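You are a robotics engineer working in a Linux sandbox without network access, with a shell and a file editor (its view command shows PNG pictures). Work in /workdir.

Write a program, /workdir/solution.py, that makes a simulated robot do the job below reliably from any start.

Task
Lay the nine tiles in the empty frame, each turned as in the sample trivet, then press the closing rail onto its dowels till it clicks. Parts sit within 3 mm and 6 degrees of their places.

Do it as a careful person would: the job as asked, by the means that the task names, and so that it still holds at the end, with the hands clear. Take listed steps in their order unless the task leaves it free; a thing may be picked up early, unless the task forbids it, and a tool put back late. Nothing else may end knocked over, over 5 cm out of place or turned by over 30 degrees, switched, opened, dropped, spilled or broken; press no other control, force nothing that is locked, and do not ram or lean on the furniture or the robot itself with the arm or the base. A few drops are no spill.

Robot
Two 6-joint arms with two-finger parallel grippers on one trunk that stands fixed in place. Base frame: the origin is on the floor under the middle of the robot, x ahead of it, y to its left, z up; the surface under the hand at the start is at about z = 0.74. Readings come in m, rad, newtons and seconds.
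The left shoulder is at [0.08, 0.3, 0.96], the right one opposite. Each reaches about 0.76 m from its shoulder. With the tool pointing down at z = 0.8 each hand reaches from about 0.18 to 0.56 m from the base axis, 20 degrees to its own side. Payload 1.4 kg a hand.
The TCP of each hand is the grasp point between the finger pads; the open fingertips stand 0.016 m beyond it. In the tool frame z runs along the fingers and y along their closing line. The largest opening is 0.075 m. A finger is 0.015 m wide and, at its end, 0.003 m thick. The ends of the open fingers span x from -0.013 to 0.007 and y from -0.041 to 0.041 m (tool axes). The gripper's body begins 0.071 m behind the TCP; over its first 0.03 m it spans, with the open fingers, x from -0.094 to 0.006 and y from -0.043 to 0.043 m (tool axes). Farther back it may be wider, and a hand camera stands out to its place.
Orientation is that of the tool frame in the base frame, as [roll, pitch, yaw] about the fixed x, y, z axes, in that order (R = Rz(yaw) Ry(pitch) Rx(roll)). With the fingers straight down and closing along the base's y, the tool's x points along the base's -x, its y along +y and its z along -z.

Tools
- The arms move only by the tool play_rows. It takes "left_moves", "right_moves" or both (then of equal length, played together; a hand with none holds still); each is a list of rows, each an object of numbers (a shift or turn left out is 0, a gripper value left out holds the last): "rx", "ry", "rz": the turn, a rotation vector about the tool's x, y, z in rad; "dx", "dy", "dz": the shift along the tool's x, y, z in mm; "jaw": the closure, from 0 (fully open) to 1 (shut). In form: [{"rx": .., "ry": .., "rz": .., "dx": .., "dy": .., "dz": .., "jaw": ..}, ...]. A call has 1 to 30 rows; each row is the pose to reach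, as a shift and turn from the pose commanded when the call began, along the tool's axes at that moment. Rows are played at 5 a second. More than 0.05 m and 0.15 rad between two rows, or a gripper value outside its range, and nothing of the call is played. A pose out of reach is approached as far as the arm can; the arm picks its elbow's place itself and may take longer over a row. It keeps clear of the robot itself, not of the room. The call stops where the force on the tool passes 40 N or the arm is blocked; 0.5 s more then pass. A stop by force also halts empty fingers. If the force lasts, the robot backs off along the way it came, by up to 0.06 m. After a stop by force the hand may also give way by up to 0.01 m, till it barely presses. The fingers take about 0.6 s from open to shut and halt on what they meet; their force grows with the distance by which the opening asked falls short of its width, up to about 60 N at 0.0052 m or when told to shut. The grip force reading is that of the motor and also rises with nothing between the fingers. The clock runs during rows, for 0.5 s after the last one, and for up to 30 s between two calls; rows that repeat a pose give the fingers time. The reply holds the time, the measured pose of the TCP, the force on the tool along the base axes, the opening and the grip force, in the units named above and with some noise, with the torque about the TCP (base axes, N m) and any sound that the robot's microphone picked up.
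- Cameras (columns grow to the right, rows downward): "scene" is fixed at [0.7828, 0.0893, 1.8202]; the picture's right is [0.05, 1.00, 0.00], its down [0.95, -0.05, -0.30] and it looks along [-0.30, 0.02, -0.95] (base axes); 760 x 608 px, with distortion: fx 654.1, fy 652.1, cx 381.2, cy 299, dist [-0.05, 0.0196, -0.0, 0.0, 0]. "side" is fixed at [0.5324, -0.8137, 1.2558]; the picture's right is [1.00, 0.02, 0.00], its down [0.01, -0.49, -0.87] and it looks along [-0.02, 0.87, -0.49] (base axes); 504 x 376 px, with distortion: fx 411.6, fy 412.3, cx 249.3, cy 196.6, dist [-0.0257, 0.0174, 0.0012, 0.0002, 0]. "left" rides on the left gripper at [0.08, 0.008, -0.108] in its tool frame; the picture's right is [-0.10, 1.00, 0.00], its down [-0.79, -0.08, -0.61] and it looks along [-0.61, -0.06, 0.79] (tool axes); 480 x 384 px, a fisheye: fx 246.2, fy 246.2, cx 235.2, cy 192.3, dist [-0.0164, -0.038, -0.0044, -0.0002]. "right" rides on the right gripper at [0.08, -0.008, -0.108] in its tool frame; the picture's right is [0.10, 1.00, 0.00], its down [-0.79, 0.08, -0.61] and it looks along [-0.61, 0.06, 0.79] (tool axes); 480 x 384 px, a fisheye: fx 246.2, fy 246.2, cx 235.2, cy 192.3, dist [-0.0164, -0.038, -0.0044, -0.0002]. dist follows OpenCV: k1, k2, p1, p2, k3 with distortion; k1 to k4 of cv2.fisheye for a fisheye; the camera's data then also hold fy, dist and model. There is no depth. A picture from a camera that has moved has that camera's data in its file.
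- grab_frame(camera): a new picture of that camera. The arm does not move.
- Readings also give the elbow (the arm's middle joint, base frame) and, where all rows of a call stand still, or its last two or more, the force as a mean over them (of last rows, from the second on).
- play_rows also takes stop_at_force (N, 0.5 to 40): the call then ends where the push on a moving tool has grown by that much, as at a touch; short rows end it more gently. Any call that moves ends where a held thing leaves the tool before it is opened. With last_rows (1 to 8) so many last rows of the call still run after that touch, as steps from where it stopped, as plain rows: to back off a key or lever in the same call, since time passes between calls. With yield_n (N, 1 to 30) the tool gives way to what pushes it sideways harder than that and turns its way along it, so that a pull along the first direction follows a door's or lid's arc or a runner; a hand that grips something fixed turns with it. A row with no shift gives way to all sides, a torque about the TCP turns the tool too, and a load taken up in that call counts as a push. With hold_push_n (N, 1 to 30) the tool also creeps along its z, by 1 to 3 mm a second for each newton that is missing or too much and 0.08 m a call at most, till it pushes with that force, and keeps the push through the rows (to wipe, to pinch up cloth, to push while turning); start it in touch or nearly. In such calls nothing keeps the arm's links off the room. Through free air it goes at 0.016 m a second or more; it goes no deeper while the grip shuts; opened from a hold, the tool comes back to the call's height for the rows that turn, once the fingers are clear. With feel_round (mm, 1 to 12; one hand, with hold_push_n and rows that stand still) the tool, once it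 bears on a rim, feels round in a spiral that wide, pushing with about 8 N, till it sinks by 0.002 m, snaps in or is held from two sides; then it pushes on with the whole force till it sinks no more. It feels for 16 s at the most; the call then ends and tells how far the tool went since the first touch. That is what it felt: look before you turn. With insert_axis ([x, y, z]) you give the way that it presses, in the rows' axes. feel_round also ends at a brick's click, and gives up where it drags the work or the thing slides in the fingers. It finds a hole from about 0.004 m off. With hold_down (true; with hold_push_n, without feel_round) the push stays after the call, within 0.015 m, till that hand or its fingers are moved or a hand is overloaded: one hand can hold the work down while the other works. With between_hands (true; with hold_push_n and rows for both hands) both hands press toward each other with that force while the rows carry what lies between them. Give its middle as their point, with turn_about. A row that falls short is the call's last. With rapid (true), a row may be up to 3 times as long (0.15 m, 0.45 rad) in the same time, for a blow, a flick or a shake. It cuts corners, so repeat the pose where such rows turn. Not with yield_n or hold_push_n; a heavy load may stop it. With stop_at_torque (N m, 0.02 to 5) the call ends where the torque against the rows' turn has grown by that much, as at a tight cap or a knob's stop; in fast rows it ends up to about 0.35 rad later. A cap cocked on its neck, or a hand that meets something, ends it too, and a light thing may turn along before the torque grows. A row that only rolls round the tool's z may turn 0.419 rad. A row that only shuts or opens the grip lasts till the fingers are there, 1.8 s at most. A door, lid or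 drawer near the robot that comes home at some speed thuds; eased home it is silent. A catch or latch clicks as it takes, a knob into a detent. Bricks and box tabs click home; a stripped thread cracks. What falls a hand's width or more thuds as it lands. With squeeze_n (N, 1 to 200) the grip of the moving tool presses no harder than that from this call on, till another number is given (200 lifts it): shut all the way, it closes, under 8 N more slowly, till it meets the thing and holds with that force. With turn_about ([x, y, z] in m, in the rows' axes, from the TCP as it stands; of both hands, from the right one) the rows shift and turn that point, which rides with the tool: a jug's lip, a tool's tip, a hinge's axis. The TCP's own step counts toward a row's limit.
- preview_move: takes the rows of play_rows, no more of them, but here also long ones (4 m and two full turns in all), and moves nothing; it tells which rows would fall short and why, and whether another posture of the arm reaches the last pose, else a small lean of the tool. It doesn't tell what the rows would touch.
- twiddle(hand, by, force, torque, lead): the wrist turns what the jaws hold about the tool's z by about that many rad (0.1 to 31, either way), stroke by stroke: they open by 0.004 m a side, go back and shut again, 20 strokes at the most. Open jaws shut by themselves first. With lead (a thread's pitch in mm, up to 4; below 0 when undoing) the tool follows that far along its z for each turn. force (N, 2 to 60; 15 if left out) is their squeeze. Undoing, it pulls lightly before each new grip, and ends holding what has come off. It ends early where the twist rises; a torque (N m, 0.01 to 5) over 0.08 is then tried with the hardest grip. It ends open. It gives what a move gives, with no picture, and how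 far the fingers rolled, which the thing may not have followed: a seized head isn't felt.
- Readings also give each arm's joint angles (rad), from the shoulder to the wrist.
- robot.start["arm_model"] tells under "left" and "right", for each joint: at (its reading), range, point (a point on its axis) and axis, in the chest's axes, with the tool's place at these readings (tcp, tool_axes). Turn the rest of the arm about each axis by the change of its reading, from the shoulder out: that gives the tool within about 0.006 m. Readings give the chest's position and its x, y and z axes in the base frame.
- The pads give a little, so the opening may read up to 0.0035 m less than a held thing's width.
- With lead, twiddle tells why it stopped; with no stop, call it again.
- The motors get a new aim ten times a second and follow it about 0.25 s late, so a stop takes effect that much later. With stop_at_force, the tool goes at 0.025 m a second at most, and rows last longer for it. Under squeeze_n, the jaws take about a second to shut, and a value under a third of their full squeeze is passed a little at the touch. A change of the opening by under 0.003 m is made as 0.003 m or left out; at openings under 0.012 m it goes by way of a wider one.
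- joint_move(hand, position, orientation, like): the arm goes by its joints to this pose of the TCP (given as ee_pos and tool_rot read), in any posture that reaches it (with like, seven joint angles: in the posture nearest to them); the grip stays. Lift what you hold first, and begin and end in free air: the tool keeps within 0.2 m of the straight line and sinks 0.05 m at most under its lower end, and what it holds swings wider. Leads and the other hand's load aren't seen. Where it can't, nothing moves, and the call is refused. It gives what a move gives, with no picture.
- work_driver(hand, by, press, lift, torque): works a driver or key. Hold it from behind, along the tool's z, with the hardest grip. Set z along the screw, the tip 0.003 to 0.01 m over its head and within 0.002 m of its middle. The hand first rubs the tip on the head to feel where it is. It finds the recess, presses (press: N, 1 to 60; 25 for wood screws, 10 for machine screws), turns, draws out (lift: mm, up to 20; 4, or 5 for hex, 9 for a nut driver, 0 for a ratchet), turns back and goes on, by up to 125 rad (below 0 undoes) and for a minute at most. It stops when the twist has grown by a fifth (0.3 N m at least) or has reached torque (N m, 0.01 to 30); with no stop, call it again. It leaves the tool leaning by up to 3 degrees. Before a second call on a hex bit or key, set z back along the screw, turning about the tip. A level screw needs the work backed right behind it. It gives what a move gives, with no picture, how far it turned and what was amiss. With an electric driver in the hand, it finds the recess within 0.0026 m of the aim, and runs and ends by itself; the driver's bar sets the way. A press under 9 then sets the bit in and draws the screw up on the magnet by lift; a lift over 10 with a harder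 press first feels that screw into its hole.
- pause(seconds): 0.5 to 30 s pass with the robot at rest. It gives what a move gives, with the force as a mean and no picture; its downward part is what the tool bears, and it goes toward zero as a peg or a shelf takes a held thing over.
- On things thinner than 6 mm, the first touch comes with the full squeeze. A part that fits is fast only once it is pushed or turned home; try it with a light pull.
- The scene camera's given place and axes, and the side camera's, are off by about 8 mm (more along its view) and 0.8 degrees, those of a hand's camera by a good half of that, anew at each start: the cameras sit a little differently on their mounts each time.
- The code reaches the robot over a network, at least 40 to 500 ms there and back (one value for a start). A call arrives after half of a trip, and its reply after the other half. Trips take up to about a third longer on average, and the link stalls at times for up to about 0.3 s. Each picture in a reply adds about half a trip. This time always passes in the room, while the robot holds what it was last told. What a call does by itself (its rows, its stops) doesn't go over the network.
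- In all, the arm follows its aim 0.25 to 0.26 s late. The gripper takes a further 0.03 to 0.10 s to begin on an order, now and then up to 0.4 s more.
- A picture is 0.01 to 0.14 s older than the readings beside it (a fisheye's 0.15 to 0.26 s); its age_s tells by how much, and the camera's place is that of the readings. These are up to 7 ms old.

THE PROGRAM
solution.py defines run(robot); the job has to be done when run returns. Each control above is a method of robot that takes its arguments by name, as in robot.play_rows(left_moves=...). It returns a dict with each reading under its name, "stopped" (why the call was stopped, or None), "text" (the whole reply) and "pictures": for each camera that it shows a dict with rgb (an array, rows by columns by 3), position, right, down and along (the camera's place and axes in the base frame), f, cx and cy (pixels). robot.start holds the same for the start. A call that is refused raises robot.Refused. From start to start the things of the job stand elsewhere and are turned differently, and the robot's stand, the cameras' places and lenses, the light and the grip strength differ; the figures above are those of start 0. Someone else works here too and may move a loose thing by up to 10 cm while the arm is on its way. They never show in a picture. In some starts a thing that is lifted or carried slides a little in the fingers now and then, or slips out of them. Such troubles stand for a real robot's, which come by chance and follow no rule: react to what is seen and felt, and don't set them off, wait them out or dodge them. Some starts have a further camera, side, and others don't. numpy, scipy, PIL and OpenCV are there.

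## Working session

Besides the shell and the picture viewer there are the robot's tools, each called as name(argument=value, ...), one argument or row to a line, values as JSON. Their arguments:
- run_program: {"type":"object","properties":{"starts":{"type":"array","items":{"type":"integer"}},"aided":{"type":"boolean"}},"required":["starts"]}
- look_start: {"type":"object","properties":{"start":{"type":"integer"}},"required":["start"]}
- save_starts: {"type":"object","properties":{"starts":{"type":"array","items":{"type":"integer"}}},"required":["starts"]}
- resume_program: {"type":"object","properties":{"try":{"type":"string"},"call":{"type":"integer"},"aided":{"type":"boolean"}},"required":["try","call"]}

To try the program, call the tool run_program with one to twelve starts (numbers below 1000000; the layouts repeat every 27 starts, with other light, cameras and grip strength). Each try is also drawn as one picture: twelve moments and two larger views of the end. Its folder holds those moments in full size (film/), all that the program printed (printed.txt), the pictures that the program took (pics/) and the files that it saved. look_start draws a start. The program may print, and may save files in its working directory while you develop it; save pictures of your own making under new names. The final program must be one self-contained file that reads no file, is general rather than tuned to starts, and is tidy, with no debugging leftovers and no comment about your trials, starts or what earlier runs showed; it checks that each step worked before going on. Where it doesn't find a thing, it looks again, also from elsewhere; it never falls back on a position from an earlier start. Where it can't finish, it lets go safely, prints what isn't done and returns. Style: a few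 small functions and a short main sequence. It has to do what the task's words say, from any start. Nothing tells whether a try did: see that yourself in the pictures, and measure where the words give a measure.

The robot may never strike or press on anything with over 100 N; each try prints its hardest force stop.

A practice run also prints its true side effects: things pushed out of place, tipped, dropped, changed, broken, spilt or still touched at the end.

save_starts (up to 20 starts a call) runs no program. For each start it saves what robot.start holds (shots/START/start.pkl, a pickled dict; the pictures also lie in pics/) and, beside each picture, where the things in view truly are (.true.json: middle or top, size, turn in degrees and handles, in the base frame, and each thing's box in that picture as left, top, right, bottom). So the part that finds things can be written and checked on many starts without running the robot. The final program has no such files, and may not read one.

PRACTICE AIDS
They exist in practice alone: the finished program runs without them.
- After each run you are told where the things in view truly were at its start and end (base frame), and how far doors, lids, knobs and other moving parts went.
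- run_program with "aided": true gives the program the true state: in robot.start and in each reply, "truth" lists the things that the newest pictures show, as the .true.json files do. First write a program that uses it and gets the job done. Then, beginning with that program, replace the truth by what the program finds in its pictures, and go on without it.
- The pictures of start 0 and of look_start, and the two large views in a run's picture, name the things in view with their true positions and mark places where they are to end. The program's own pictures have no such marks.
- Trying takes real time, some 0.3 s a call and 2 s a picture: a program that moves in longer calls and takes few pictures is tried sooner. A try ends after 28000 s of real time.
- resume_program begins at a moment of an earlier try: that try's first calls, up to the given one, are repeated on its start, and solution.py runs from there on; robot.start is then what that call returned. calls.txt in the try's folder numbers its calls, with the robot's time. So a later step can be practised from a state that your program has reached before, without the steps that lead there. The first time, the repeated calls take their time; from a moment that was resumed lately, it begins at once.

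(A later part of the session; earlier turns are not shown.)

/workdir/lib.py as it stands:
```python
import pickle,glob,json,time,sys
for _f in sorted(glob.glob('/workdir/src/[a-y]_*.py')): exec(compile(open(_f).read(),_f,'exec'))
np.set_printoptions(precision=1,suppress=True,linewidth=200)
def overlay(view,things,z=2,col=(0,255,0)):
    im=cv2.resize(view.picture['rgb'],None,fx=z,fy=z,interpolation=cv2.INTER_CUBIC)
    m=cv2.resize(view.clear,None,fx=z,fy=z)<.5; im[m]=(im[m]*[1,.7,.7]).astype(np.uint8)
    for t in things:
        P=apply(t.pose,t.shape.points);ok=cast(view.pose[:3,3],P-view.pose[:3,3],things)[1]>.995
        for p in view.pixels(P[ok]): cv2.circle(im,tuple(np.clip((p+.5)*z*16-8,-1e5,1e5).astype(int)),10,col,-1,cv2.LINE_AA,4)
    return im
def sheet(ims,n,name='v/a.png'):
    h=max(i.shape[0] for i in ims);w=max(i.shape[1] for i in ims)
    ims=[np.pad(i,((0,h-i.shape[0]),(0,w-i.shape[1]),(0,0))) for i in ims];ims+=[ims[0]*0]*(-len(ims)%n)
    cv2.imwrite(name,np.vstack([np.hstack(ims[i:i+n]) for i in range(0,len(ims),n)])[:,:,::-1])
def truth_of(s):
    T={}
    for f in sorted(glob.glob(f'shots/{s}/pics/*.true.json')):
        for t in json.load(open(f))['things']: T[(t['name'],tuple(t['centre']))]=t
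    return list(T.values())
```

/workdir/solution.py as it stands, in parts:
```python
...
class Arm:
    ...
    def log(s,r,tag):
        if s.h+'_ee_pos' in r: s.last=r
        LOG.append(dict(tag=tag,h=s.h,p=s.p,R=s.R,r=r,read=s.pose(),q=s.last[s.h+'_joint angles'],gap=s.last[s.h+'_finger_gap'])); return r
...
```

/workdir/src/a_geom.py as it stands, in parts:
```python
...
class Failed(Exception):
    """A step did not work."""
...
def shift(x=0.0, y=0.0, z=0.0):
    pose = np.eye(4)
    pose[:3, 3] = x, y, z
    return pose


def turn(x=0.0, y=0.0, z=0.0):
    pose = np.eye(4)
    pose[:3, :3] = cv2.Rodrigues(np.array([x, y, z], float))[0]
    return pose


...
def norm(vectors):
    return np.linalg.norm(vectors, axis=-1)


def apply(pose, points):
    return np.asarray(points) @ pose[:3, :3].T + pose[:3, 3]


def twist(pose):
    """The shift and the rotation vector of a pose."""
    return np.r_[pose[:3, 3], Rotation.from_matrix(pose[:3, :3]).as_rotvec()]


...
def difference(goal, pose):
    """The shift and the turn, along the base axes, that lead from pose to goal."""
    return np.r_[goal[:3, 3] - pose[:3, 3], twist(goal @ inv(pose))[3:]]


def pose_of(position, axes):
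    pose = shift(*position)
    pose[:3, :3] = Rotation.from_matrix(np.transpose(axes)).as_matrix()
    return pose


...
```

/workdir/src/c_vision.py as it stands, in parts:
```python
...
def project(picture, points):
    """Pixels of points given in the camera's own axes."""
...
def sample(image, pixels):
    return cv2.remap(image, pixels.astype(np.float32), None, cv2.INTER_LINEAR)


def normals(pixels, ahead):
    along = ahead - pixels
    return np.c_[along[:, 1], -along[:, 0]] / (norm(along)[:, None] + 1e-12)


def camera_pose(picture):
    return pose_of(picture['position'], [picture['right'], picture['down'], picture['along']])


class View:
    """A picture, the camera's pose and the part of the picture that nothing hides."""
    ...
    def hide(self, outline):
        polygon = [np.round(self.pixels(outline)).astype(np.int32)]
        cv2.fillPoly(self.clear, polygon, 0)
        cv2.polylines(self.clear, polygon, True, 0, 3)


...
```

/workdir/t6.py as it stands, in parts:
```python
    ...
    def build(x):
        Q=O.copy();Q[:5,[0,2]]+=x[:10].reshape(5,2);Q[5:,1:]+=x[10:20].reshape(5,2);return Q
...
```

```bash
cd /workdir; cat > src/d_arm.py <<'E'

# ---------------------------------------------------------------- the arms

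OPENING = 75 * MM
TIP = 16 * MM
FINGER = MM * np.array([(-42.7, 0, -35.7), (-26.8, 0, -11.3), (-18.1, 0, 2.6), (-6, 0, 15.7), (3.7, 0, 15.7),
                        (6, 0.8, 13.7), (6, 1.9, 12.3), (6, 6.4, -12.9), (6, 14.3, -31.9), (6, 23, -53)])
FINGER_ROOT = MM * np.array([(6, 25, -70), (-65, 0, -70)])
JOINTS = [0, 1, 3, 4, 5, 6]
STICTION = np.array([4.5, 13, 8, 12, 8, 6]) * 1e-3
LEVER = np.array([0.5, 0.5, 0.35, 0.2, 0.15, 0.1])


def fingers(outline, gap):
    """An outline of one finger, placed on both, in the tool's axes."""
    one = outline + [0, gap / 2, 0]
    return one, one * [1, -1, 1]


def between(corners, count):
    parts = (np.arange(count)[:, None] + 0.5) / count
    return (corners[:-1, None] + parts * np.diff(corners, axis=0)[:, None]).reshape(-1, corners.shape[1])


def find_mount(picture, nominal, gap):
    """The camera's true place on the hand, from the dark outline of the fingers in its picture."""
    grey = np.log(cv2.GaussianBlur(picture['rgb'].astype(np.float32).mean(2), (0, 0), 0.8) + 10)
    one, other = fingers(between(FINGER, 4), gap)
    points = apply(inv(nominal), np.r_[one, other[::-1]])
    pixels = project(picture, points)
    outward = normals(pixels, pixels + np.vstack([np.gradient(side, axis=0) for side in np.split(pixels, 2)]))
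    best = np.zeros(3)
    for step, count, width in ((1.5, 11, 2.5), (0.5, 4, 1.3), (0.15, 4, 1.0)):
        trials = best + np.array(list(itertools.product(range(-count, count + 1), repeat=3))) * step * MM * [1, 1, 1.5]
        pixels = project(picture, points - trials[:, None])
        contrast = np.tanh(2 * (sample(grey, pixels + width * outward) - sample(grey, pixels - width * outward))).mean(1)
        best = trials[contrast.argmax()]
    return nominal @ shift(*best), contrast.max()


def pointing(lean, roll=0.0):
    """The tool's turn with the fingers down and leaning toward x, the hand camera behind them."""
    return turn(y=-lean) @ turn(z=roll) @ turn(y=np.pi)


class Arm:
    """One arm. Poses are true ones: the readings, put right by what the hand camera has measured."""

    def __init__(self, robot, name):
        self.robot, self.name, self.reading = robot, name, robot.start
        model, chest = robot.start['arm_model'][name], np.array(robot.start['chest position'])
        self.zero = np.array(model['at'])[JOINTS]
        self.limits = np.array(model['range'])[JOINTS].T + [[0.06], [-0.06]]
        self.limits[0, 2] = 0.55
        self.pivots = np.array(model['point'])[JOINTS] + chest
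        self.axes = np.array(model['axis'])[JOINTS] / norm(np.array(model['axis'])[JOINTS])[:, None]
        self.home = pose_of(chest + model['tcp'], model['tool_axes'])
        self.base = self.pivots[0]
        self.bias, self.doubt = np.zeros(9), np.diag(np.r_[[0.015, 0.015, 0.005], DEG * np.array([1, 1, 1, 3, 3, 3])] ** 2)
        self.rest_shift, self.rest_turn = np.zeros(3), np.eye(4)
        self.lag = np.array([-STICTION, STICTION])
        self.mount, self.aim = None, None
        self.note(robot.start)

    # ---- kinematics

    def chain(self, joints):
        """The tool's pose at these joint angles, and how it moves with each of them."""
        pose, axes, pivots = np.eye(4), np.zeros((6, 3)), np.zeros((6, 3))
        for i, (axis, pivot, angle) in enumerate(zip(self.axes, self.pivots, joints - self.zero)):
            axes[i], pivots[i] = pose[:3, :3] @ axis, apply(pose, pivot)
            step = turn(*axis * angle)
            step[:3, 3] = pivot - step[:3, :3] @ pivot
            pose = pose @ step
        pose = pose @ self.home
        return pose, np.c_[np.cross(axes, pose[:3, 3] - pivots), axes].T

    def solve(self, goal, joints, low, high):
        """The joint angles that come nearest to the goal, and whether they reach it."""
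        weight, last = np.array([1, 1, 1, 0.2, 0.2, 0.2]), np.inf
        for _ in range(40):
            pose, slope = self.chain(joints)
            miss, slope = weight * difference(goal, pose), weight[:, None] * slope
            if norm(miss) < 2e-5 or abs(last - norm(miss)) < 0.01 * norm(miss):
                break
            step = slope.T @ np.linalg.solve(slope @ slope.T + 2e-5 * np.eye(6), miss)
            joints, last = np.clip(joints + step * min(1, 0.5 / np.abs(step).max()), low, high), norm(miss)
        return joints, norm(miss) < 3e-4

    def true_pose(self, joints):
        return shift(*self.bias[:3] + self.rest_shift) @ self.chain(joints + self.bias[3:])[0] @ self.rest_turn

    def joints_for(self, pose):
        """The joint readings for a true pose, and whether the arm reaches it."""
        goal = shift(*-self.bias[:3] - self.rest_shift) @ pose @ inv(self.rest_turn)
        x, y = goal[:2, 3] - self.base[:2]
        side = apply(turn(z=-np.arctan2(y, x)), goal[:3, 1])
        guess = np.array([np.arctan2(y, x), 0.8, 1.4, 0.8, QUARTER, np.arctan2(side[0], side[1])])
        joints, reached = self.solve(goal, guess, *self.limits + self.bias[3:])
        return joints - self.bias[3:], reached

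    def reaches(self, *poses):
        return all(self.joints_for(pose)[1] for pose in poses)

    # ---- readings and calibration

    def note(self, reply):
        self.reading = reply
        self.gap = reply[self.name + '_finger_gap']
        self.read_pose = shift(*reply[self.name + '_ee_pos'])
        self.read_pose[:3, :3] = Rotation.from_euler('xyz', reply[self.name + '_tool_rot']).as_matrix()
        self.joints = self.solve(self.read_pose, np.array(reply[self.name + '_joint angles'])[JOINTS], -9, 9)[0]

    @property
    def pose(self):
        return self.true_pose(self.joints)

    def correct(self, pose):
        """Takes in a measured pose of the tool: learns the joints' offsets and keeps the rest as it is here."""
        self.rest_shift, self.rest_turn = np.zeros(3), np.eye(4)
        slope = np.c_[np.eye(6)[:, :3], self.chain(self.joints + self.bias[3:])[1]]
        self.doubt += np.diag(np.r_[[0.5 * MM] * 3, [0.05 * DEG] * 6] ** 2)
        noise = np.diag(np.array([4 * MM, 4 * MM, 2 * MM, DEG, DEG, 1.5 * DEG]) ** 2)
        gain = self.doubt @ slope.T @ inv(slope @ self.doubt @ slope.T + noise)
        self.bias = self.bias + gain @ difference(pose, self.pose)
        self.doubt = self.doubt - gain @ slope @ self.doubt
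        model = self.pose
        self.rest_shift = pose[:3, 3] - model[:3, 3]
        self.rest_turn[:3, :3] = model[:3, :3].T @ pose[:3, :3]

    def photograph(self):
        return self.robot.grab_frame(camera=self.name)['pictures'][self.name]

    def view(self):
        """A new picture from the hand camera, without the gripper's own parts."""
        view, pose = View(self.photograph(), self.pose @ self.mount), self.pose
        for outline in fingers(np.r_[FINGER, FINGER_ROOT], self.gap):
            view.hide(apply(pose, between(np.r_[outline, outline[:1]], 6)))
        body = MM * np.array([(10, -70, -61), (10, 70, -61), (10, 70, -160), (10, -70, -160), (10, -70, -61)])
        view.hide(apply(pose, between(body, 8)))
        return view

    # ---- motion

    def play(self, aims, jaw=None, **options):
        """Plays rows to the joint aims, in as many calls as it takes."""
        for first in range(0, len(aims), 30):
            chunk, origin = aims[first:first + 30], inv(self.chain(self.aim)[0])
            steps = [twist(origin @ self.chain(aim)[0]) * [1e3, 1e3, 1e3, 1, 1, 1] for aim in chunk]
            rows = [dict(zip(('dx', 'dy', 'dz', 'rx', 'ry', 'rz'), step.tolist())) for step in steps]
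            if jaw is not None:
                rows[0]['jaw'] = jaw
            self.note(self.robot.play_rows(**{self.name + '_moves': rows}, **options))
            self.aim = chunk[-1]
            if self.reading['stopped']:
                reason = self.reading['stopped']
                self.jump(self.joints)
                raise Failed(f'the {self.name} arm was stopped: {reason}')

    def jump(self, joints):
        """Goes by the joints to these angles, which also makes the robot's aim known."""
        pose = self.chain(joints)[0]
        self.note(self.robot.joint_move(hand=self.name, position=pose[:3, 3].tolist(),
                                        orientation=Rotation.from_matrix(pose[:3, :3]).as_euler('xyz').tolist(),
                                        like=np.insert(joints, 2, 0).tolist()))
        self.aim = joints

    def follow(self, path, learn=True):
        """Leads the joints through the path. Each is aimed ahead by its friction, which is learnt on the way."""
        aims, start, ways = [self.aim], self.joints, np.zeros(6)
        for here, there in zip([start, *path], path):
            turned, ways = ways, np.sign(there - here) * (np.abs(there - here) * LEVER > 0.12 * MM)
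            lead = self.lag.mean(0) + ways * (self.lag[1] - self.lag[0]) / 2
            for aim in [here + lead] * (not turned.any()) + [there + lead]:
                step = twist(inv(self.chain(aims[-1])[0]) @ self.chain(aim)[0])
                aims += list(np.linspace(aims[-1], aim, 2 + int(max(norm(step[:3]) / 0.045, norm(step[3:]) / 0.135)))[1:])
        self.play(aims[1:] + aims[-1:])
        if learn:
            self.learn_lag(ways, np.abs(self.joints - start) > 0.03)

    def learn_lag(self, ways, far):
        for i in np.flatnonzero(ways):
            side = int(ways[i] > 0)
            change = self.aim[i] - self.joints[i] - self.lag[side, i]
            self.lag[side, i] += change
            width = self.lag[1, i] - self.lag[0, i] - far[i] * ways[i] * change
            self.lag[1 - side, i] = self.lag[side, i] - ways[i] * np.clip(width, 0.6 * STICTION[i], 3.5 * STICTION[i])

    def set_gap(self, gap, **options):
        self.play([self.aim] * 3, jaw=float(np.clip(1 - gap / OPENING, 0, 1)), **options)

E
cat > build.sh <<'E'
#!/bin/bash
# build.sh out.py [extra files]: joins the parts
out=$1; shift; cat /workdir/src/[a-y]_*.py "$@" > $out
E
chmod +x build.sh
cat > e1.py <<'E'
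def run(robot):
    import pickle
    np.set_printoptions(precision=1,suppress=True,linewidth=200)
    A=Arm(robot,'right');A.jump(A.joints);rng=np.random.default_rng(1);L=[]
    for base in (shift(.45,-.05,.80)@pointing(.5),shift(.40,-.1,.80)@turn(z=1.57)@pointing(.0)):
        q,ok=A.joints_for(base);A.follow(list(np.linspace(A.joints,q,12)[1:]));p=base
        for size in (20,20,20,5,5,5,5,2,2,2,2,1,1,1):
            d=rng.normal(size=6);p=shift(*d[:3]/norm(d[:3])*size*MM)@p@turn(*d[3:]*size*.001)
            q,ok=A.joints_for(p);out=[]
            for i in range(5):
                q0=A.joints;A.follow([q]);L.append((q0,q,A.aim,A.joints,A.lag.copy()));out.append(norm(difference(p,A.pose)[:3])*1e3)
            print(size,np.array(out),difference(p,A.pose)[3:]/DEG,(A.lag[1]-A.lag[0])*500,A.lag.mean(0)*1e3)
    print(A.reading['t'])
    pickle.dump(L,open('log.pkl','wb'))
E
./build.sh solution.py e1.py; python -c "
exec(open('lib.py').read())
class R: start=pickle.load(open('shots/0/start.pkl','rb'))
A=Arm(R,'right');t=time.time()
for h in (0,1,-1,2):
  for l in (0,.5): q,ok=A.joints_for(shift(.45,-.05,.8)@turn(z=h)@pointing(l));print(q*100,ok)
print(time.time()-t);print(pointing(.3))
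c=R.start['pictures']['right'];n=inv(A.read_pose)@camera_pose(c);m,s=find_mount(c,n,.075);print((m-n)[:3,3]*1e3,s)
"
```

```text
[ 52.3 107.8  91.  115.3 157.1  52.2] True
[ 62.2  67.1 169.   36.2 185.4  56.1] True
[ 60.6 109.5  87.8 116.9 157.1 -39.4] True
[ 53.   65.6 172.2  31.  135.2 -42. ] True
[ 47.5  90.3 124.4  99.4 157.1 147.5] True
[ 65.9  91.6 121.8 105.6 206.9 167.1] True
[  66.3   92.9  119.5  101.8  157.1 -133.8] True
[  48.1   86.8  130.6   93.9  107.2 -151.2] True
0.007875680923461914
[[-1.   0.   0.3  0. ]
 [ 0.   1.   0.   0. ]
 [-0.3  0.  -1.   0. ]
 [ 0.   0.   0.   1. ]]
[-2.4  0.1  5.8] 0.6455237
```

run_program(
  starts=[0,13],
)

```text
start 0: the program ran to its end; ended at 181 s after 143 calls; force stops 0; side effects: none; picture: runs/009_start0/film.png
truly, at the start (base frame, m): green tile middle [0.595, 0.2, 0.745], turned 62.0 degrees; yellow tile middle [0.4, -0.259, 0.745], turned 96.0 degrees; blue tile middle [0.496, 0.371, 0.745], turned 152.0 degrees; yellow tile middle [0.555, -0.345, 0.745], turned 155.0 degrees; blue tile middle [0.532, -0.124, 0.745], turned -177.0 degrees; yellow tile middle [0.701, 0.374, 0.745], turned 39.0 degrees; blue tile middle [0.467, 0.477, 0.745], turned 137.0 degrees; yellow tile middle [0.244, 0.308, 0.745], turned -162.0 degrees; blue tile middle [0.502, 0.237, 0.745], turned -29.0 degrees; closing rail middle [0.356, -0.124, 0.745], turned 150.0 degrees; empty trivet frame middle [0.48, 0.05, 0.75], turned -90.0 degrees
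truly, at the end (base frame, m): green tile middle [0.595, 0.2, 0.745], turned 62.0 degrees; yellow tile middle [0.4, -0.259, 0.745], turned 96.0 degrees; blue tile middle [0.496, 0.371, 0.745], turned 152.0 degrees; yellow tile middle [0.555, -0.345, 0.745], turned 155.0 degrees; blue tile middle [0.532, -0.124, 0.745], turned -177.0 degrees; yellow tile middle [0.701, 0.374, 0.745], turned 39.0 degrees; blue tile middle [0.467, 0.477, 0.745], turned 137.0 degrees; yellow tile middle [0.244, 0.308, 0.745], turned -162.0 degrees; blue tile middle [0.502, 0.237, 0.745], turned -29.0 degrees; closing rail middle [0.356, -0.124, 0.745], turned 150.0 degrees; empty trivet frame middle [0.48, 0.05, 0.75], turned -90.0 degrees; sample trivet middle [0.765, 0.05, 0.868], turned -90.0 degrees
.4] [0.1 0.  0.1] [ 1.4 17.5  9.4  5.9  5.2  5.3] [ 2.4 -1.6 -6.4  6.6  1.   0.4]
5 [3.3 0.9 2.5 0.7 1.7] [-0.2  0.1  0.1] [ 1.4 16.2  6.3  5.7  3.3  4.3] [ 2.6  0.2 -6.1  4.1  1.5  1.6]
5 [1.8 0.9 1.  5.5 2.8] [ 0.2 -0.1  0. ] [ 3.1 17.   4.5  9.6  3.9  4.2] [ 0.9 -2.7  0.   0.4  2.2 -0.4]
2 [1.7 2.8 1.8 1.  1.3] [ 0.1 -0.1  0. ] [ 1.4 17.3  4.1  9.2  3.5  7.3] [ 1.5 -2.3 -0.4  6.8  2.6  0.7]
2 [3.1 1.7 1.2 1.1 0.4] [ 0.2 -0.1 -0.1] [ 1.4 14.2  5.   6.   4.8  7.7] [ 0.7 -5.4 -0.2 -3.5  1.3  1.2]
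2 [1.1 1.4 0.5 0.4 0.4] [-0.1  0.1  0.2] [ 1.4 15.4  5.   5.4  4.   3.8] [ 0.5 -2.2 -3.7  1.6  2.2  0.9]
2 [1.6 1.6 0.7 2.3 2.5] [-0.3  0.4 -0.1] [ 1.4 14.4  5.1  8.   5.3  5.1] [-1.  -0.1 -5.   5.8  0.9 -0.5]
1 [1.4 1.3 1.1 0.5 0.9] [-0.1  0.1  0.1] [ 1.4 14.6  6.9  8.1  5.   4.8] [ 0.4  1.9 -3.6  2.4  0.1 -0.8]
1 [0.5 2.5 2.  1.8 1.9] [-0.1  0.  -0.1] [ 1.4 13.3  2.4  6.   4.5  2.7] [ 2.8  0.2 -1.7 -2.5  0.1 -1. ]
1 [1.  0.5 0.2 1.5 0.8] [-0.1  0.1  0.1] [ 1.4 14.4  4.2  4.1  5.5  4. ] [ 3.2 -1.2  0.2 -3.7  2.8  2.1]
20 [1.4 0.8 2.4 2.6 1.7] [ 0.2 -0.3  0.1] [ 1.4 14.9 11.3 10.5  5.9  5.7] [-2.2  0.6 -2.7  7.8 -0.2  0.3]
20 [2.3 3.9 4.  2.  0.7] [-0.1  0.1  0.1] [ 1.4 14.3 14.   7.9  7.3  5.3] [-0.1 -0.4 -8.9  3.   1.2  2.2]
20 [2.4 3.2 1.2 1.4 0.9] [ 0.  -0.1 -0. ] [ 1.4 20.4 14.  10.   8.7  4.2] [ 0.8  3.9 -8.2  1.1 -0.1  0.6]
5 [5.1 5.2 2.4 0.9 1.5] [ 0.1 -0.1 -0. ] [ 1.4 17.7  4.6  3.6  5.3  5. ] [  0.5   2.6 -10.3  -0.6   2.3  -0.2]
5 [1.9 3.2 2.  1.3 1.9] [ 0.1 -0.3 -0.3] [ 1.4 14.2  3.4  3.8  4.6  1.8] [-2.3 -3.9 -7.1  0.6  3.   2.3]
5 [3.4 1.  1.7 0.5 0.8] [0. 0. 0.] [ 1.4 15.5  5.3  4.6  6.   1.8] [-1.9 -3.6  0.6 -2.3  1.2  2.3]
5 [2.1 2.7 0.8 4.3 2. ] [ 0.2 -0.2 -0.3] [ 1.9 16.7  2.4  3.6  5.   3.3] [-1.6 -0.5 -2.7 -0.1 -0.7  0.2]
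2 [1.9 2.  1.  1.2 0.1] [-0.1  0.   0. ] [ 2.5 15.9  5.   4.8  3.2  6.3] [ 1.   0.1 -7.3  1.9  0.4  3.2]
2 [1.6 1.1 1.4 0.9 0.4] [-0.2 -0.   0. ] [ 1.4 13.3  6.5  4.9  3.   6. ] [ 1.6 -1.5 -4.7  0.9  0.6  3.5]
2 [2.2 0.8 1.3 1.6 1.4] [ 0.1 -0.1 -0.1] [ 1.4 14.8  3.9  6.7  4.7  6.4] [-0.7 -3.  -8.5  0.2  2.3  3.1]
2 [4.7 1.  0.8 1.2 1. ] [ 0.2 -0.1  0. ] [ 1.5 14.1  4.9  5.6  4.6  6.1] [-2.1  0.3 -4.6 -4.4  3.   1.7]
1 [1.1 0.4 1.  0.2 1.3] [ 0.   0.2 -0. ] [ 1.8 15.1  5.7  3.6  6.1  7.6] [-2.5  3.3 -7.  -3.5  1.5  0.2]
1 [0.8 1.3 1.2 1.7 0.7] [0.1 0.2 0.3] [ 1.4 15.2 12.4  6.9  4.9  4. ] [-0.6  3.4 -0.4 -6.8 -1.  -3.4]
1 [0.7 0.6 0.3 1.1 1.2] [0.  0.  0.1] [ 1.4 11.8  8.6  8.7  4.3  2.6] [ 1.7  6.1 -3.  -2.3 -0.3 -3.3]
180.8

start 13: the program crashed; ended at 168 s after 129 calls; force stops 0; side effects: wj frame is still touched; picture: runs/009_start13/film.png
truly, at the start (base frame, m): green tile middle [0.523, 0.106, 0.745], turned 33.0 degrees; yellow tile middle [0.548, -0.222, 0.745], turned 162.0 degrees; blue tile middle [0.646, 0.215, 0.745], turned 150.0 degrees; yellow tile middle [0.325, -0.204, 0.745], turned 39.0 degrees; blue tile middle [0.604, -0.332, 0.745], turned -21.0 degrees; yellow tile middle [0.391, 0.113, 0.745], turned -15.0 degrees; blue tile middle [0.336, -0.104, 0.745], turned -170.0 degrees; yellow tile middle [0.417, 0.264, 0.745], turned -95.0 degrees; blue tile middle [0.549, 0.349, 0.745], turned 77.0 degrees; closing rail middle [0.308, -0.361, 0.745], turned 49.0 degrees; empty trivet frame middle [0.48, -0.05, 0.75], turned -90.0 degrees
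truly, at the end (base frame, m): green tile middle [0.523, 0.106, 0.745], turned 33.0 degrees; yellow tile middle [0.548, -0.222, 0.745], turned 162.0 degrees; blue tile middle [0.646, 0.215, 0.745], turned 150.0 degrees; yellow tile middle [0.325, -0.204, 0.745], turned 39.0 degrees; blue tile middle [0.604, -0.332, 0.745], turned -21.0 degrees; yellow tile middle [0.391, 0.113, 0.745], turned -15.0 degrees; blue tile middle [0.336, -0.104, 0.745], turned -170.0 degrees; yellow tile middle [0.417, 0.264, 0.745], turned -95.0 degrees; blue tile middle [0.549, 0.349, 0.745], turned 77.0 degrees; closing rail middle [0.308, -0.361, 0.745], turned 49.0 degrees; empty trivet frame middle [0.48, -0.051, 0.75], turned -90.0 degrees; sample trivet middle [0.764, -0.05, 0.868], turned -90.0 degrees
 1.4 15.6  9.3  4.1  5.8  1.9] [-0.6 -1.2 -3.4  3.5 -3.7 -0.8]
2 [1.8 1.  1.5 1.5 0.3] [ 0. -0. -0.] [ 1.4 17.2  8.  10.3  4.3  5.1] [-2.6 -2.7  1.6 -2.6 -4.1 -3. ]
2 [1.4 1.7 1.1 1.8 2. ] [-0.   0.1 -0.3] [ 1.4 14.9  5.   8.8  3.2  1.9] [-0.3 -4.1  8.  -6.3 -2.6  0. ]
1 [0.8 1.9 1.9 2.1 0.8] [-0.1  0.1  0. ] [ 1.6 16.7  5.2  3.6  3.5  4.8] [-0.3 -0.7 -7.3  8.7 -2.4  2.8]
1 [1.1 1.  0.9 0.3 1.1] [-0.1  0.1  0.2] [ 1.4 14.9  7.1  6.   5.9  5.3] [ 1.1 -1.7 -5.5  1.8 -0.4  2.3]
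1 [0.9 1.3 1.3 1.4 1.2] [-0.   0.1 -0.1] [ 1.4 14.7  8.7  5.   5.   4.3] [ 1.7 -2.   0.6 -1.9 -0.9  3.3]
20 [1.2 0.8 0.5 1.4 2.2] [ 0.1 -0.3  0.1] [ 3.3 16.6  9.7  7.4  6.8  8.8] [-1.2 -0.3 -2.2  1.2 -2.4 -1.5]
20 [1.8 1.6 0.9 1.7 1.1] [-0.  -0.4 -0.1] [ 1.7 17.5  6.4  3.6  5.5  5. ] [-2.7 -4.2  1.4 -4.9  2.  -1.1]
20 [2.4 2.2 1.8 1.7 1.8] [-0.2  0.3 -0.1] [ 1.4 21.5  6.   7.9  9.5  7. ] [-2.6 -0.3  7.4  0.9 -2.1  2.5]
5 [1.5 3.2 3.1 1.4 1.9] [-0.1  0.   0. ] [ 1.6 16.4  2.4  5.   4.8  4.3] [ 0.5 -3.3  6.4 -5.3  1.8  1.2]
5 [2.9 0.7 0.8 1.  0.6] [0.  0.1 0.1] [ 1.4 15.1  4.8  3.6  4.3  4.7] [-1.1 -4.3  1.8  0.1 -0.2  1. ]
5 [3.6 3.3 3.1 3.1 2.9] [0.2 0.  0.1] [ 3.2 22.8 14.  21.  13.3  8.2] [ -2.9   8.7  18.9 -40.4  -9.2  -2.5]
5 [6.7 6.2 5.8 5.4 5.4] [-0.3  0.4  0.1] [ 7.6 22.8 14.  21.  10.9 10.5] [ -7.3  64.6  32.2 -66.6  -8.5 -21.4]
2 [6.5 5.9 5.6 5.4 5.2] [-0.2  0.5 -0.4] [ 5.8 22.8 14.  21.   6.2 10.5] [ -8.3 115.9  51.6 -89.3  -9.2 -13. ]
2 [4.8 2.7 1.6 1.1 5. ] [-0.2  0.5  0.1] [ 4.3 14.8 11.1 20.2 14.  10.5] [  -7.   134.2   63.6 -116.7  -17.8    1. ]
2 [2.9 1.4 1.1 1.4 2.9] [0.2 0.3 0. ] [ 2.9 18.9  9.4 21.  10.9 10.5] [ -10.1  138.3   73.8 -150.   -25.1   -0.7]
Traceback (most recent call last):
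  File "solution.py", line 576, in run
    q0=A.joints;A.follow([q]);L.append((q0,q,A.aim,A.joints,A.lag.copy()));out.append(norm(difference(p,A.pose)[:3])*1e3)
                ~~~~~~~~^^^^^
  File "solution.py", line 551, in follow
    self.play(aims[1:] + aims[-1:])
    ~~~~~~~~~^^^^^^^^^^^^^^^^^^^^^^
  File "solution.py", line 532, in play
    raise Failed(f'the {self.name} arm was stopped: {reason}')
<run_path>.Failed: the right arm was stopped: stopped in row 1 (right hand): the arm was blocked (hand on something outside); the commanded pose is now the measured one
```

```bash
cd /workdir; python -c "
exec(open('lib.py').read())
L=pickle.load(open('runs/009_start0/log.pkl','rb'))
for i in range(20,56):
    q0,q,aim,q1,lag=L[i]
    print(i%5,'want',(q-q0)*1e3,' aim',(aim-q0)*1e3,' got',(q1-q0)*1e3)
"
```

```text
0 want [ -2.  -18.7  22.7  -1.9  -3.    1.3]  aim [ -2.5 -35.3  23.7  -6.  -11.3   4.8]  got [ -3.6 -15.1  16.   -6.7  -7.    0.5]
1 want [ 1.7 -3.6  6.6  4.8  4.   0.8]  aim [  5.5 -23.9  14.3  12.7   9.5   0.5]  got [ 2.6 -4.7 11.3  1.   1.2  1. ]
2 want [-1.   1.1 -4.7  3.8  2.8 -0.3]  aim [-0.8 16.4 -8.5 15.5 11.2 -0.6]  got [-0.4  0.4  1.9  3.1  3.4 -0.6]
3 want [-0.6  0.7 -6.6  0.7 -0.6  0.3]  aim [ -1.   16.7 -16.9  13.1   1.2   0. ]  got [ 0.1  0.8 -2.1 -0.2 -1.9 -1.2]
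4 want [-0.7 -0.1 -4.5  0.9  1.3  1.5]  aim [ -1.8  -1.7 -19.4  14.1   9.    5.8]  got [-2.8 -1.1 -3.6  1.7  2.9  0.1]
0 want [ -6.7  14.3 -21.8  13.6   1.3  -1.2]  aim [ -5.7  30.2 -37.6  26.1   7.5  -6.1]  got [ -1.9  11.6 -23.9  12.5   0.1  -3.4]
1 want [-4.8  2.6  2.1  1.1  1.2  2.2]  aim [-8.6 21.2  5.  14.7  8.5  7.9]  got [-3.   3.3  1.4  4.9  3.7  1.9]
2 want [-1.8 -0.6  0.6 -3.7 -2.6  0.2]  aim [ -7.4 -19.8   4.2  -3.1  -6.8   1.8]  got [-5.6 -2.4  5.2 -1.6 -5.  -0.1]
3 want [ 3.8  1.8 -4.6 -2.1  2.4  0.4]  aim [  7.5  19.7 -18.3  -3.6   7.2   2. ]  got [ 5.   3.2 -5.9 -0.7  2.4  0.8]
4 want [-1.3 -1.5  1.3 -1.4  0.1 -0.4]  aim [ -3.1 -18.9   0.3  -4.4   1.6   1.2]  got [-4.3 -2.8  0.1 -2.8 -1.9 -1. ]
0 want [ -1.4 -15.8  30.5 -16.8   4.5  -8.6]  aim [ -0.1 -31.8  30.7 -18.4   9.3 -11.3]  got [  1.2 -10.2  16.1  -1.1   2.7  -6.5]
1 want [ -2.6  -5.6  14.3 -15.7   1.8  -2.1]  aim [ -3.9 -27.3  28.9 -33.    8.3  -6.9]  got [ -2.3  -7.5  18.6 -17.7   1.5  -3.1]
2 want [-0.3  1.9 -4.3  1.9  0.2  1. ]  aim [ -1.9  18.3 -16.7  11.8   2.7   2. ]  got [-0.4  1.9 -3.9  4.9 -2.9 -0.4]
3 want [ 0.1  0.  -0.4 -3.   3.1  1.4]  aim [  1.4  -1.7 -13.2 -18.3   9.9   7.3]  got [ 2.1 -0.2 -8.7 -9.1  3.8  3.5]
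4 want [-2.   0.3  8.3  6.2 -0.7 -2.1]  aim [-3.4 16.7 18.5 13.1  1.5 -6. ]  got [-1.2  2.4 14.   3.1  1.3 -1.4]
0 want [-4.1 -6.1  2.2 -1.6 -3.1 -4.9]  aim [ -6.4 -25.9   6.8 -10.8  -4.9  -9.5]  got [-3.3 -2.2  3.1 -8.4 -2.9 -3.3]
1 want [-0.8 -3.9 -0.9  6.8 -0.2 -1.6]  aim [ -3.9 -27.7  -5.4  16.8   1.8  -7.7]  got [-1.7 -8.3 -0.4  0.9  0.1 -1.1]
2 want [ 0.8  4.3 -0.5  5.9 -0.3 -0.4]  aim [ 4.8 18.6 -5.5 21.8  1.7 -1.8]  got [ 4.   1.8 -0.8  5.9  0.4 -3.3]
3 want [-3.2  2.5  0.3  0.1 -0.7  2.8]  aim [-5.4 19.4 -0.3  6.9  1.4  6.6]  got [-2.9  4.4  0.6 -0.2  1.1  0.6]
4 want [-0.3 -1.9 -0.3  0.3 -1.8  2.2]  aim [ -2.9 -21.2  -5.1   7.1  -3.8   8.2]  got [-3.  -1.7 -0.7  2.8 -2.8  0.1]
0 want [  3.3   4.8 -11.1   4.3  -1.    1.7]  aim [  6.1  19.7 -15.5  20.3  -2.    9.7]  got [ 3.6  2.1 -1.1  2.1  0.6  1.4]
1 want [ -0.3   2.7 -10.    2.3  -1.6   0.3]  aim [ -0.5  20.3 -24.4  20.5  -4.1   1.2]  got [ -1.7   9.4 -17.3  11.2  -0.7  -2.3]
2 want [ 1.4 -6.8  7.3 -8.9 -0.9  2.6]  aim [  5.2 -26.3  11.  -11.3  -4.3  10.9]  got [  2.8  -6.7  10.6 -11.1  -0.9   2.2]
3 want [-1.5 -0.1 -3.3  2.2  0.   0.4]  aim [ -1.7  -4.4 -10.5  11.5   1.3   1.4]  got [-2.4 -0.9 -5.2  9.   0.3 -1.3]
4 want [ 0.9  0.8  1.9 -6.8 -0.3  1.6]  aim [  4.2  11.7   2.3 -11.5   1.   10.3]  got [ 2.2  2.9 -2.6 -2.   1.2  1.4]
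0 want [-4.6 -5.5  6.1 -6.1 -1.3 -4.2]  aim [ -5.2 -25.1  11.  -15.6  -4.7 -10.8]  got [-3.9 -2.4  4.  -3.9 -3.1 -4.1]
1 want [-0.7 -3.1  2.1 -2.1  1.8 -0.1]  aim [ -2.  -25.8   9.1 -13.8   7.9   1. ]  got [ -2.1  -8.2   7.8 -10.    1.7  -2.2]
2 want [ 1.4  5.1 -5.7  7.9  0.1  2.1]  aim [  4.2  14.  -10.9  11.3   2.4  11. ]  got [ 2.3  3.7 -4.6  6.8  0.9  3.8]
3 want [-0.9  1.4 -1.1  1.1 -0.8 -1.7]  aim [-1.8 11.7 -7.4  5.6 -2.5 -8.3]  got [-1.  -0.3  0.5 -0.6 -0.6 -5.4]
4 want [ 0.   1.7 -1.6  1.7 -0.2  3.8]  aim [ 0.5 13.6 -9.5  8.   2.  11. ]  got [-0.1  0.4 -0.8  1.   1.   6.3]
0 want [ 0.2  5.7  0.5 -6.1 -3.2 -3.7]  aim [ 0.7 19.   1.8 -9.9 -5.  -6.6]  got [ 1.7  1.4  1.5 -0.3 -0.1 -0.4]
1 want [-1.5  4.3 -1.  -5.7 -3.1 -3.3]  aim [ -2.4  21.8  -9.7 -15.3  -8.1  -9.6]  got [-0.9  5.7  1.2 -5.7 -3.6 -4. ]
2 want [-0.6 -1.4 -2.2 -0.1  0.5  0.7]  aim [ -2.1 -18.9 -13.   -1.4   1.4   0.2]  got [-0.7 -1.9 -0.8  0.7  0.9  0.5]
3 want [ 0.1  0.5 -1.4 -0.8 -0.4  0.1]  aim [  0.4  16.7 -13.7 -10.4   0.5  -0.4]  got [-1.   2.3 -3.6 -8.2 -2.1 -0.9]
4 want [ 1.1 -1.8  2.2  7.4  1.8  1.1]  aim [  2.9 -18.8   2.5  14.4   8.    0.6]  got [ 2.6 -4.3  2.5  0.6  1.8  1. ]
0 want [-1.1  6.3 -2.9  7.  -0.4  0.5]  aim [ -3.4  20.6 -13.   20.7   0.4  -0. ]  got [-2.1  2.4 -2.5 10.2 -2.1 -0.7]
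```

```bash
cd /workdir; cat > e1.py <<'E'
def run(robot):
    import pickle
    np.set_printoptions(precision=1,suppress=True,linewidth=200)
    A=Arm(robot,'right');A.jump(A.joints);L=[]
    q,ok=A.joints_for(shift(.45,-.05,.85)@pointing(.5));A.follow(list(np.linspace(A.joints,q,12)[1:]));A.play([q]*3)
    def go(tag,aim,n=1):
        A.play([aim]*n);L.append((tag,aim-q,A.joints-q,A.reading['right_wrist_force'],A.reading['right_ft_torque']))
    for i in range(5): go('hold',q)
    for j,st in ((0,1),(1,3),(2,2),(3,2)):
        for k in list(range(1,11))+list(range(9,-11,-1))+list(range(-9,1)): go(j,q+np.eye(6)[j]*st*k*1e-3)
    for i in range(6): go('flip',q+np.eye(6)[1]*.012*(-1)**i)
    for i in range(6): go('flip5',q+np.eye(6)[1]*.012*(-1)**i,6)
    pickle.dump(L,open('log.pkl','wb'))
E
./build.sh solution.py e1.py
```

```text
(no output)
```

run_program(
  starts=[0],
)

```text
start 0: the program ran to its end; ended at 158 s after 180 calls; force stops 0; side effects: none; picture: runs/010_start0/film.png
truly, at the start (base frame, m): green tile middle [0.595, 0.2, 0.745], turned 62.0 degrees; yellow tile middle [0.4, -0.259, 0.745], turned 96.0 degrees; blue tile middle [0.496, 0.371, 0.745], turned 152.0 degrees; yellow tile middle [0.555, -0.345, 0.745], turned 155.0 degrees; blue tile middle [0.532, -0.124, 0.745], turned -177.0 degrees; yellow tile middle [0.701, 0.374, 0.745], turned 39.0 degrees; blue tile middle [0.467, 0.477, 0.745], turned 137.0 degrees; yellow tile middle [0.244, 0.308, 0.745], turned -162.0 degrees; blue tile middle [0.502, 0.237, 0.745], turned -29.0 degrees; closing rail middle [0.356, -0.124, 0.745], turned 150.0 degrees; empty trivet frame middle [0.48, 0.05, 0.75], turned -90.0 degrees
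truly, at the end (base frame, m): green tile middle [0.595, 0.2, 0.745], turned 62.0 degrees; yellow tile middle [0.4, -0.259, 0.745], turned 96.0 degrees; blue tile middle [0.496, 0.371, 0.745], turned 152.0 degrees; yellow tile middle [0.555, -0.345, 0.745], turned 155.0 degrees; blue tile middle [0.532, -0.124, 0.745], turned -177.0 degrees; yellow tile middle [0.701, 0.374, 0.745], turned 39.0 degrees; blue tile middle [0.467, 0.477, 0.745], turned 137.0 degrees; yellow tile middle [0.244, 0.308, 0.745], turned -162.0 degrees; blue tile middle [0.502, 0.237, 0.745], turned -29.0 degrees; closing rail middle [0.356, -0.124, 0.745], turned 150.0 degrees; empty trivet frame middle [0.48, 0.05, 0.75], turned -90.0 degrees; sample trivet middle [0.765, 0.05, 0.868], turned -90.0 degrees
```

```bash
cd /workdir; python -c "
exec(open('lib.py').read())
L=pickle.load(open('runs/010_start0/log.pkl','rb'))
for tag,a,q,F,T in L:
    print(tag,int(round(a.sum()*1e3)),' '.join('%5.1f'%x for x in q*1e3))
"
```

```text
hold 0   1.7  -1.5  -0.7   5.5  -0.6   3.8
hold 0   1.7  -1.6  -0.9   5.8  -0.6   3.8
hold 0   1.6  -1.3  -1.4   5.9  -0.7   3.7
hold 0   2.0  -2.6   1.2   2.8   0.4   3.5
hold 0   2.0  -2.6   1.2   2.8   0.4   3.5
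0 1   2.0  -2.6   1.2   2.8   0.4   3.5
0 2   3.1  -2.5   0.3   3.7   0.4   3.5
0 3   1.6  -2.5   1.2   2.8   0.3   3.2
0 4   3.2  -2.5   1.1   2.9   0.4   3.6
0 5   3.2  -2.5   1.1   2.9   0.4   3.6
0 6   3.6  -2.2   0.1   3.8   0.8   0.5
0 7   3.6  -2.2   0.1   3.8   0.8   0.5
0 8   4.8  -1.7  -0.8   4.5   1.3   1.7
0 9   5.1  -1.4  -0.3   3.9   1.4   2.0
0 10   5.5  -2.2   0.6   2.9   0.2   1.2
0 9   5.7  -1.8   0.4   2.8   0.3   1.4
0 8   5.6  -1.4  -0.3   3.7   1.2   1.4
0 7   5.7  -1.3  -0.6   4.1   1.7   2.5
0 6   5.6  -1.4  -0.3   3.7   1.2   1.4
0 5   4.3  -2.1   1.0   2.4   0.1   0.9
0 4   3.3  -1.4  -0.7   4.4   1.5   2.1
0 3   4.2  -1.5  -0.9   4.4   1.1   1.0
0 2   0.7  -3.0   0.3   3.3  -0.9   0.4
0 1   2.3  -1.2  -1.0   4.2   1.1   1.2
0 0   1.4  -1.6  -1.2   4.9   1.2   1.4
0 -1   1.6  -1.3  -1.4   4.7   1.3   1.6
0 -2   1.1  -1.4  -1.1   4.5   1.1   1.1
0 -3   0.2  -1.4  -0.7   3.8   0.7   0.3
0 -4   0.2  -1.5  -0.9   4.2   0.7   0.3
0 -5  -2.4  -0.9  -1.9   4.3   0.5  -0.3
0 -6  -2.4  -0.9  -1.9   4.3   0.5  -0.3
0 -7  -2.4  -0.9  -1.9   4.3   0.5  -0.3
0 -8  -4.7  -1.8  -0.8   4.1   0.4  -0.6
0 -9  -6.2  -2.0  -0.9   3.6  -0.7   0.5
0 -10  -6.2  -1.8  -0.1   3.8   1.0   0.9
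0 -9  -7.0  -2.7   0.7   2.5  -1.0  -0.2
0 -8  -5.8  -1.3  -0.8   4.1   1.1   1.2
0 -7  -6.0  -1.7  -0.7   4.3   1.0   1.0
0 -6  -3.1   0.3  -2.6   4.8   1.8   2.9
0 -5  -5.6  -1.7  -0.1   2.7  -0.5   1.2
0 -4  -3.6  -1.3  -0.0   2.9   0.6   2.2
0 -3  -3.6  -1.4  -0.2   3.3   0.6   2.2
0 -2  -2.9  -1.6   0.2   2.8   0.1   1.0
0 -1  -2.9  -1.6   0.2   2.8   0.1   1.0
0 0  -1.0  -1.0  -1.7   4.6   0.9   2.8
1 3  -1.0  -1.2  -1.9   4.9   0.9   2.8
1 6  -2.0  -1.2  -1.0   3.7   0.5   1.8
1 9  -1.0   1.0  -3.3   8.9   0.6   2.4
1 12  -0.5   0.8  -2.6   8.5   0.8   2.8
1 15  -0.8   1.1  -2.3   7.7   0.7   2.5
1 18  -0.7   0.4  -1.0   7.3   0.7   2.6
1 21  -1.4   0.8  -1.2   7.7  -0.1   2.3
1 24  -1.4   0.9   2.9   3.4  -0.1   0.3
1 27  -0.5  11.8   2.9   4.5   1.0   1.7
1 30  -0.6  11.8   2.0   5.3   1.0   1.5
1 27  -1.1  11.9   2.7   4.3   0.8   1.0
1 24  -1.8  12.1   2.5   4.2   0.5   0.4
1 21  -1.8  11.9   1.6   4.7  -0.4   2.0
1 18  -1.6  12.1   1.2   4.9  -0.3   2.2
1 15  -1.3  13.4  -0.2   6.2   1.5   2.8
1 12  -1.8  12.1  -3.2   5.2   0.8   2.6
1 9  -2.0  12.1  -4.0   6.0   0.8   2.5
1 6  -0.6  11.5  -3.9   6.3   0.5   1.9
1 3  -1.5  11.0  -3.1   2.5   0.9   2.1
1 0  -1.3  11.2  -3.4   2.7   1.0   2.3
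1 -3  -2.0  11.2  -3.8   2.9   0.8   1.7
1 -6  -3.0  10.0  -2.5   1.7  -1.0   1.3
1 -9   0.9   9.5  -2.3   1.8   2.5   2.8
1 -12  -0.6  11.0  -4.7   4.4   1.2   2.8
1 -15  -2.9   3.8  -4.8   3.8   0.6   1.4
1 -18  -1.8   3.5  -4.9   3.6   1.5   2.2
1 -21  -1.7  -1.9  -4.3   2.1  -0.7   0.5
1 -24  -2.2  -2.0  -5.6   3.8  -0.1   1.9
1 -27  -3.2  -1.9  -6.1   4.0  -0.5   1.0
1 -30  -1.7  -8.5  -1.5   0.9   1.1   2.6
1 -27  -2.3  -8.4  -1.7   0.8   0.8   2.0
1 -24  -1.9  -7.0  -3.3   2.9  -0.0   1.2
1 -21  -2.4  -6.8  -3.7   3.2   0.2   1.6
1 -18  -2.0  -7.1  -3.2   3.1   0.4   2.0
1 -15  -0.3  -6.3   4.7  -1.0   1.6   2.2
1 -12  -0.8  -6.9   5.4  -2.4  -0.3   1.3
1 -9   0.3  -6.4   2.7   5.3   0.6   2.1
1 -6  -1.3  -5.4   2.8   4.3   0.7   2.5
1 -3  -2.0  -4.8   1.6   6.5  -0.4   0.6
1 0  -1.5  -5.5   2.9   4.9   1.6   2.5
2 2  -0.8  -5.7   3.3   4.4   1.1   1.2
2 4  -0.5  -6.7   4.2   3.4  -0.6   1.2
2 6  -0.6  -6.3   5.6   2.8   1.2   1.4
2 8   0.6  -5.4   8.1   3.1   1.4   2.6
2 10  -0.6  -7.5  14.3  -1.2   0.9   1.5
2 12  -1.9  -5.5  16.5  -0.7   0.8   1.8
2 14  -0.4  -5.5  16.5  -0.2   1.4   3.2
2 16  -0.0  -6.9  20.5  -3.3   0.7   1.4
2 18   0.9  -5.8  18.7   1.4   1.1   3.3
2 20  -0.2  -6.2  20.5  -0.4   0.7   2.3
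2 18  -0.2  -6.2  20.5  -0.4   0.7   2.3
2 16  -1.0  -7.4  23.0  -1.8   0.4   1.5
2 14  -1.0  -6.7  22.3  -1.8   0.4   1.5
2 12  -2.8  -6.8  18.0  -0.5  -0.5   0.1
2 10  -1.6  -6.8  17.9  -0.4  -0.5   0.2
2 8  -0.5  -7.0  11.4  -1.2   1.1   2.8
2 6  -1.4  -5.0   8.5   2.1   1.0   1.7
2 4  -1.2  -5.0   7.9   2.7   1.1   1.9
2 2  -1.3  -5.0   7.1   3.5   1.0   1.8
2 0  -0.5  -5.7   3.2   1.6   0.5   2.5
2 -2  -1.0  -5.6   3.8   0.7   0.3   2.0
2 -4  -1.0  -5.9   3.4   1.4   0.3   2.0
2 -6  -2.1  -5.2  -4.9   2.4  -0.5   0.0
2 -8  -1.7  -4.9  -5.9   3.1  -0.4   0.4
2 -10  -1.7  -4.7  -5.7   2.8  -0.4   0.4
2 -12  -1.2  -5.8  -6.7   2.7   0.1   0.2
2 -14  -0.7  -5.6 -16.3   5.5  -0.4   2.3
2 -16  -0.9  -4.4 -17.5   6.6   1.2   2.4
2 -18  -1.5  -5.0 -16.8   5.2  -0.8   1.5
2 -20  -1.1  -6.1 -16.6   4.5   0.5   1.4
2 -18  -0.6  -5.8 -16.7   4.4   0.7   1.9
2 -16   0.1  -5.9 -16.5   4.5   0.9   2.5
2 -14   1.0  -5.2 -17.3   4.8   1.3   3.3
2 -12   0.5  -5.2 -16.8   4.2   1.1   2.8
2 -10  -0.2  -4.0 -16.1   6.4   1.8   1.8
2 -8  -0.3  -5.0 -15.0   5.3   0.0   1.3
2 -6  -0.0  -4.1 -15.4   5.9   1.8   1.9
2 -4  -0.3  -5.9  -8.7   5.0   0.4   1.0
2 -2  -1.3  -4.9  -7.6   5.3   0.2   1.8
2 0  -1.3  -4.1   1.8   1.1   0.1   1.7
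3 2   0.3  -3.6   0.4   3.0   1.7   1.6
3 4   1.6  -5.8   3.5   2.5   2.2   2.9
3 6  -2.0  -4.0   1.3   6.0  -0.6   2.3
3 8  -2.0  -4.2   1.1   6.4  -0.6   2.3
3 10   0.5  -5.3   4.5   3.4   0.3   0.7
3 12  -0.4  -4.5   3.4   6.7   1.0   1.7
3 14  -0.7  -4.5   3.3   6.7   0.9   1.4
3 16  -0.8  -4.7   3.2   7.2   1.2   2.3
3 18  -1.0  -4.8   3.7   6.7   1.1   2.1
3 20  -1.6  -4.1   2.6   8.5  -0.6   1.0
3 18  -1.6  -4.1   2.6   8.5  -0.6   1.0
3 16  -0.4  -4.1   2.5   8.9  -0.1   2.2
3 14  -0.8  -3.9   2.6   8.5  -0.2   1.8
3 12  -0.6  -3.8   2.0   9.0  -0.2   2.0
3 10  -0.5  -4.3   2.9   6.9   0.9   1.6
3 8  -0.5  -4.3   2.9   6.9   0.9   1.6
3 6  -0.5  -4.3   2.9   6.9   0.9   1.6
3 4   0.2  -2.6   1.0   9.1   0.1   2.8
3 2  -0.9  -3.6   2.3   7.0   1.2   2.2
3 0  -0.9  -3.8   2.1   7.4   1.2   2.2
3 -2   0.4  -4.4   1.8   6.3   0.1   1.8
3 -4   0.1  -4.2   1.9   5.9  -0.0   1.5
3 -6   0.0  -5.1   2.4  -1.0   0.0   2.1
3 -8  -0.5  -5.1   2.8  -1.6  -0.2   1.6
3 -10  -0.4  -4.6   2.0  -1.2  -0.2   1.7
3 -12  -0.4  -4.7   1.8  -0.9  -0.2   1.7
3 -14   0.3  -5.5   2.7  -2.6   1.2   1.9
3 -16  -0.4  -3.8   1.7  -5.2   0.2   1.6
3 -18  -0.4  -3.8   1.7  -5.2   0.2   1.6
3 -20  -0.6  -3.5   1.2  -5.1   0.1   1.5
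3 -18   0.6  -3.3   1.4  -5.1   0.6   2.6
3 -16   0.3  -3.4   1.1  -4.8   0.5   2.3
3 -14   0.3  -3.4   1.1  -4.8   0.5   2.3
3 -12  -2.0  -3.3   1.1  -6.7   1.4   1.5
3 -10  -0.5  -4.0   1.0  -6.4   0.8   1.8
3 -8  -0.5  -4.0   1.0  -6.4   0.8   1.8
3 -6  -0.5  -4.0   1.0  -6.4   0.8   1.8
3 -4  -0.7  -4.2   1.3  -6.6   0.7   1.6
3 -2   0.1  -5.2   2.3  -2.5   1.1   1.7
3 0  -0.5  -3.9   0.5  -0.4  -0.2   1.6
flip 12  -0.9  -3.8   4.0  -3.1   1.3   1.5
flip -12  -2.5  -4.5   3.7  -2.9  -0.2   1.6
flip 12  -1.4  -3.3   4.4  -2.3   0.1   1.6
flip -12  -0.5  -4.9   5.1  -3.4   0.7   1.8
flip 12   1.0  -2.2   2.1  -1.1   0.2   1.9
flip -12   0.6  -4.4   4.1  -2.9  -1.1   1.0
flip5 12   0.7  -4.2   6.8  -3.7   0.1   1.7
flip5 -12   0.4  -6.0   8.0  -3.2  -0.0   1.4
flip5 12   0.7  -2.2   2.8   5.9   0.4   1.9
flip5 -12   1.0  -4.1   3.8   5.7  -1.1   1.9
flip5 12   1.2  -2.3   3.8   0.5   1.1   1.2
flip5 -12  -0.2  -4.5   2.9   0.2  -0.2   0.9
```

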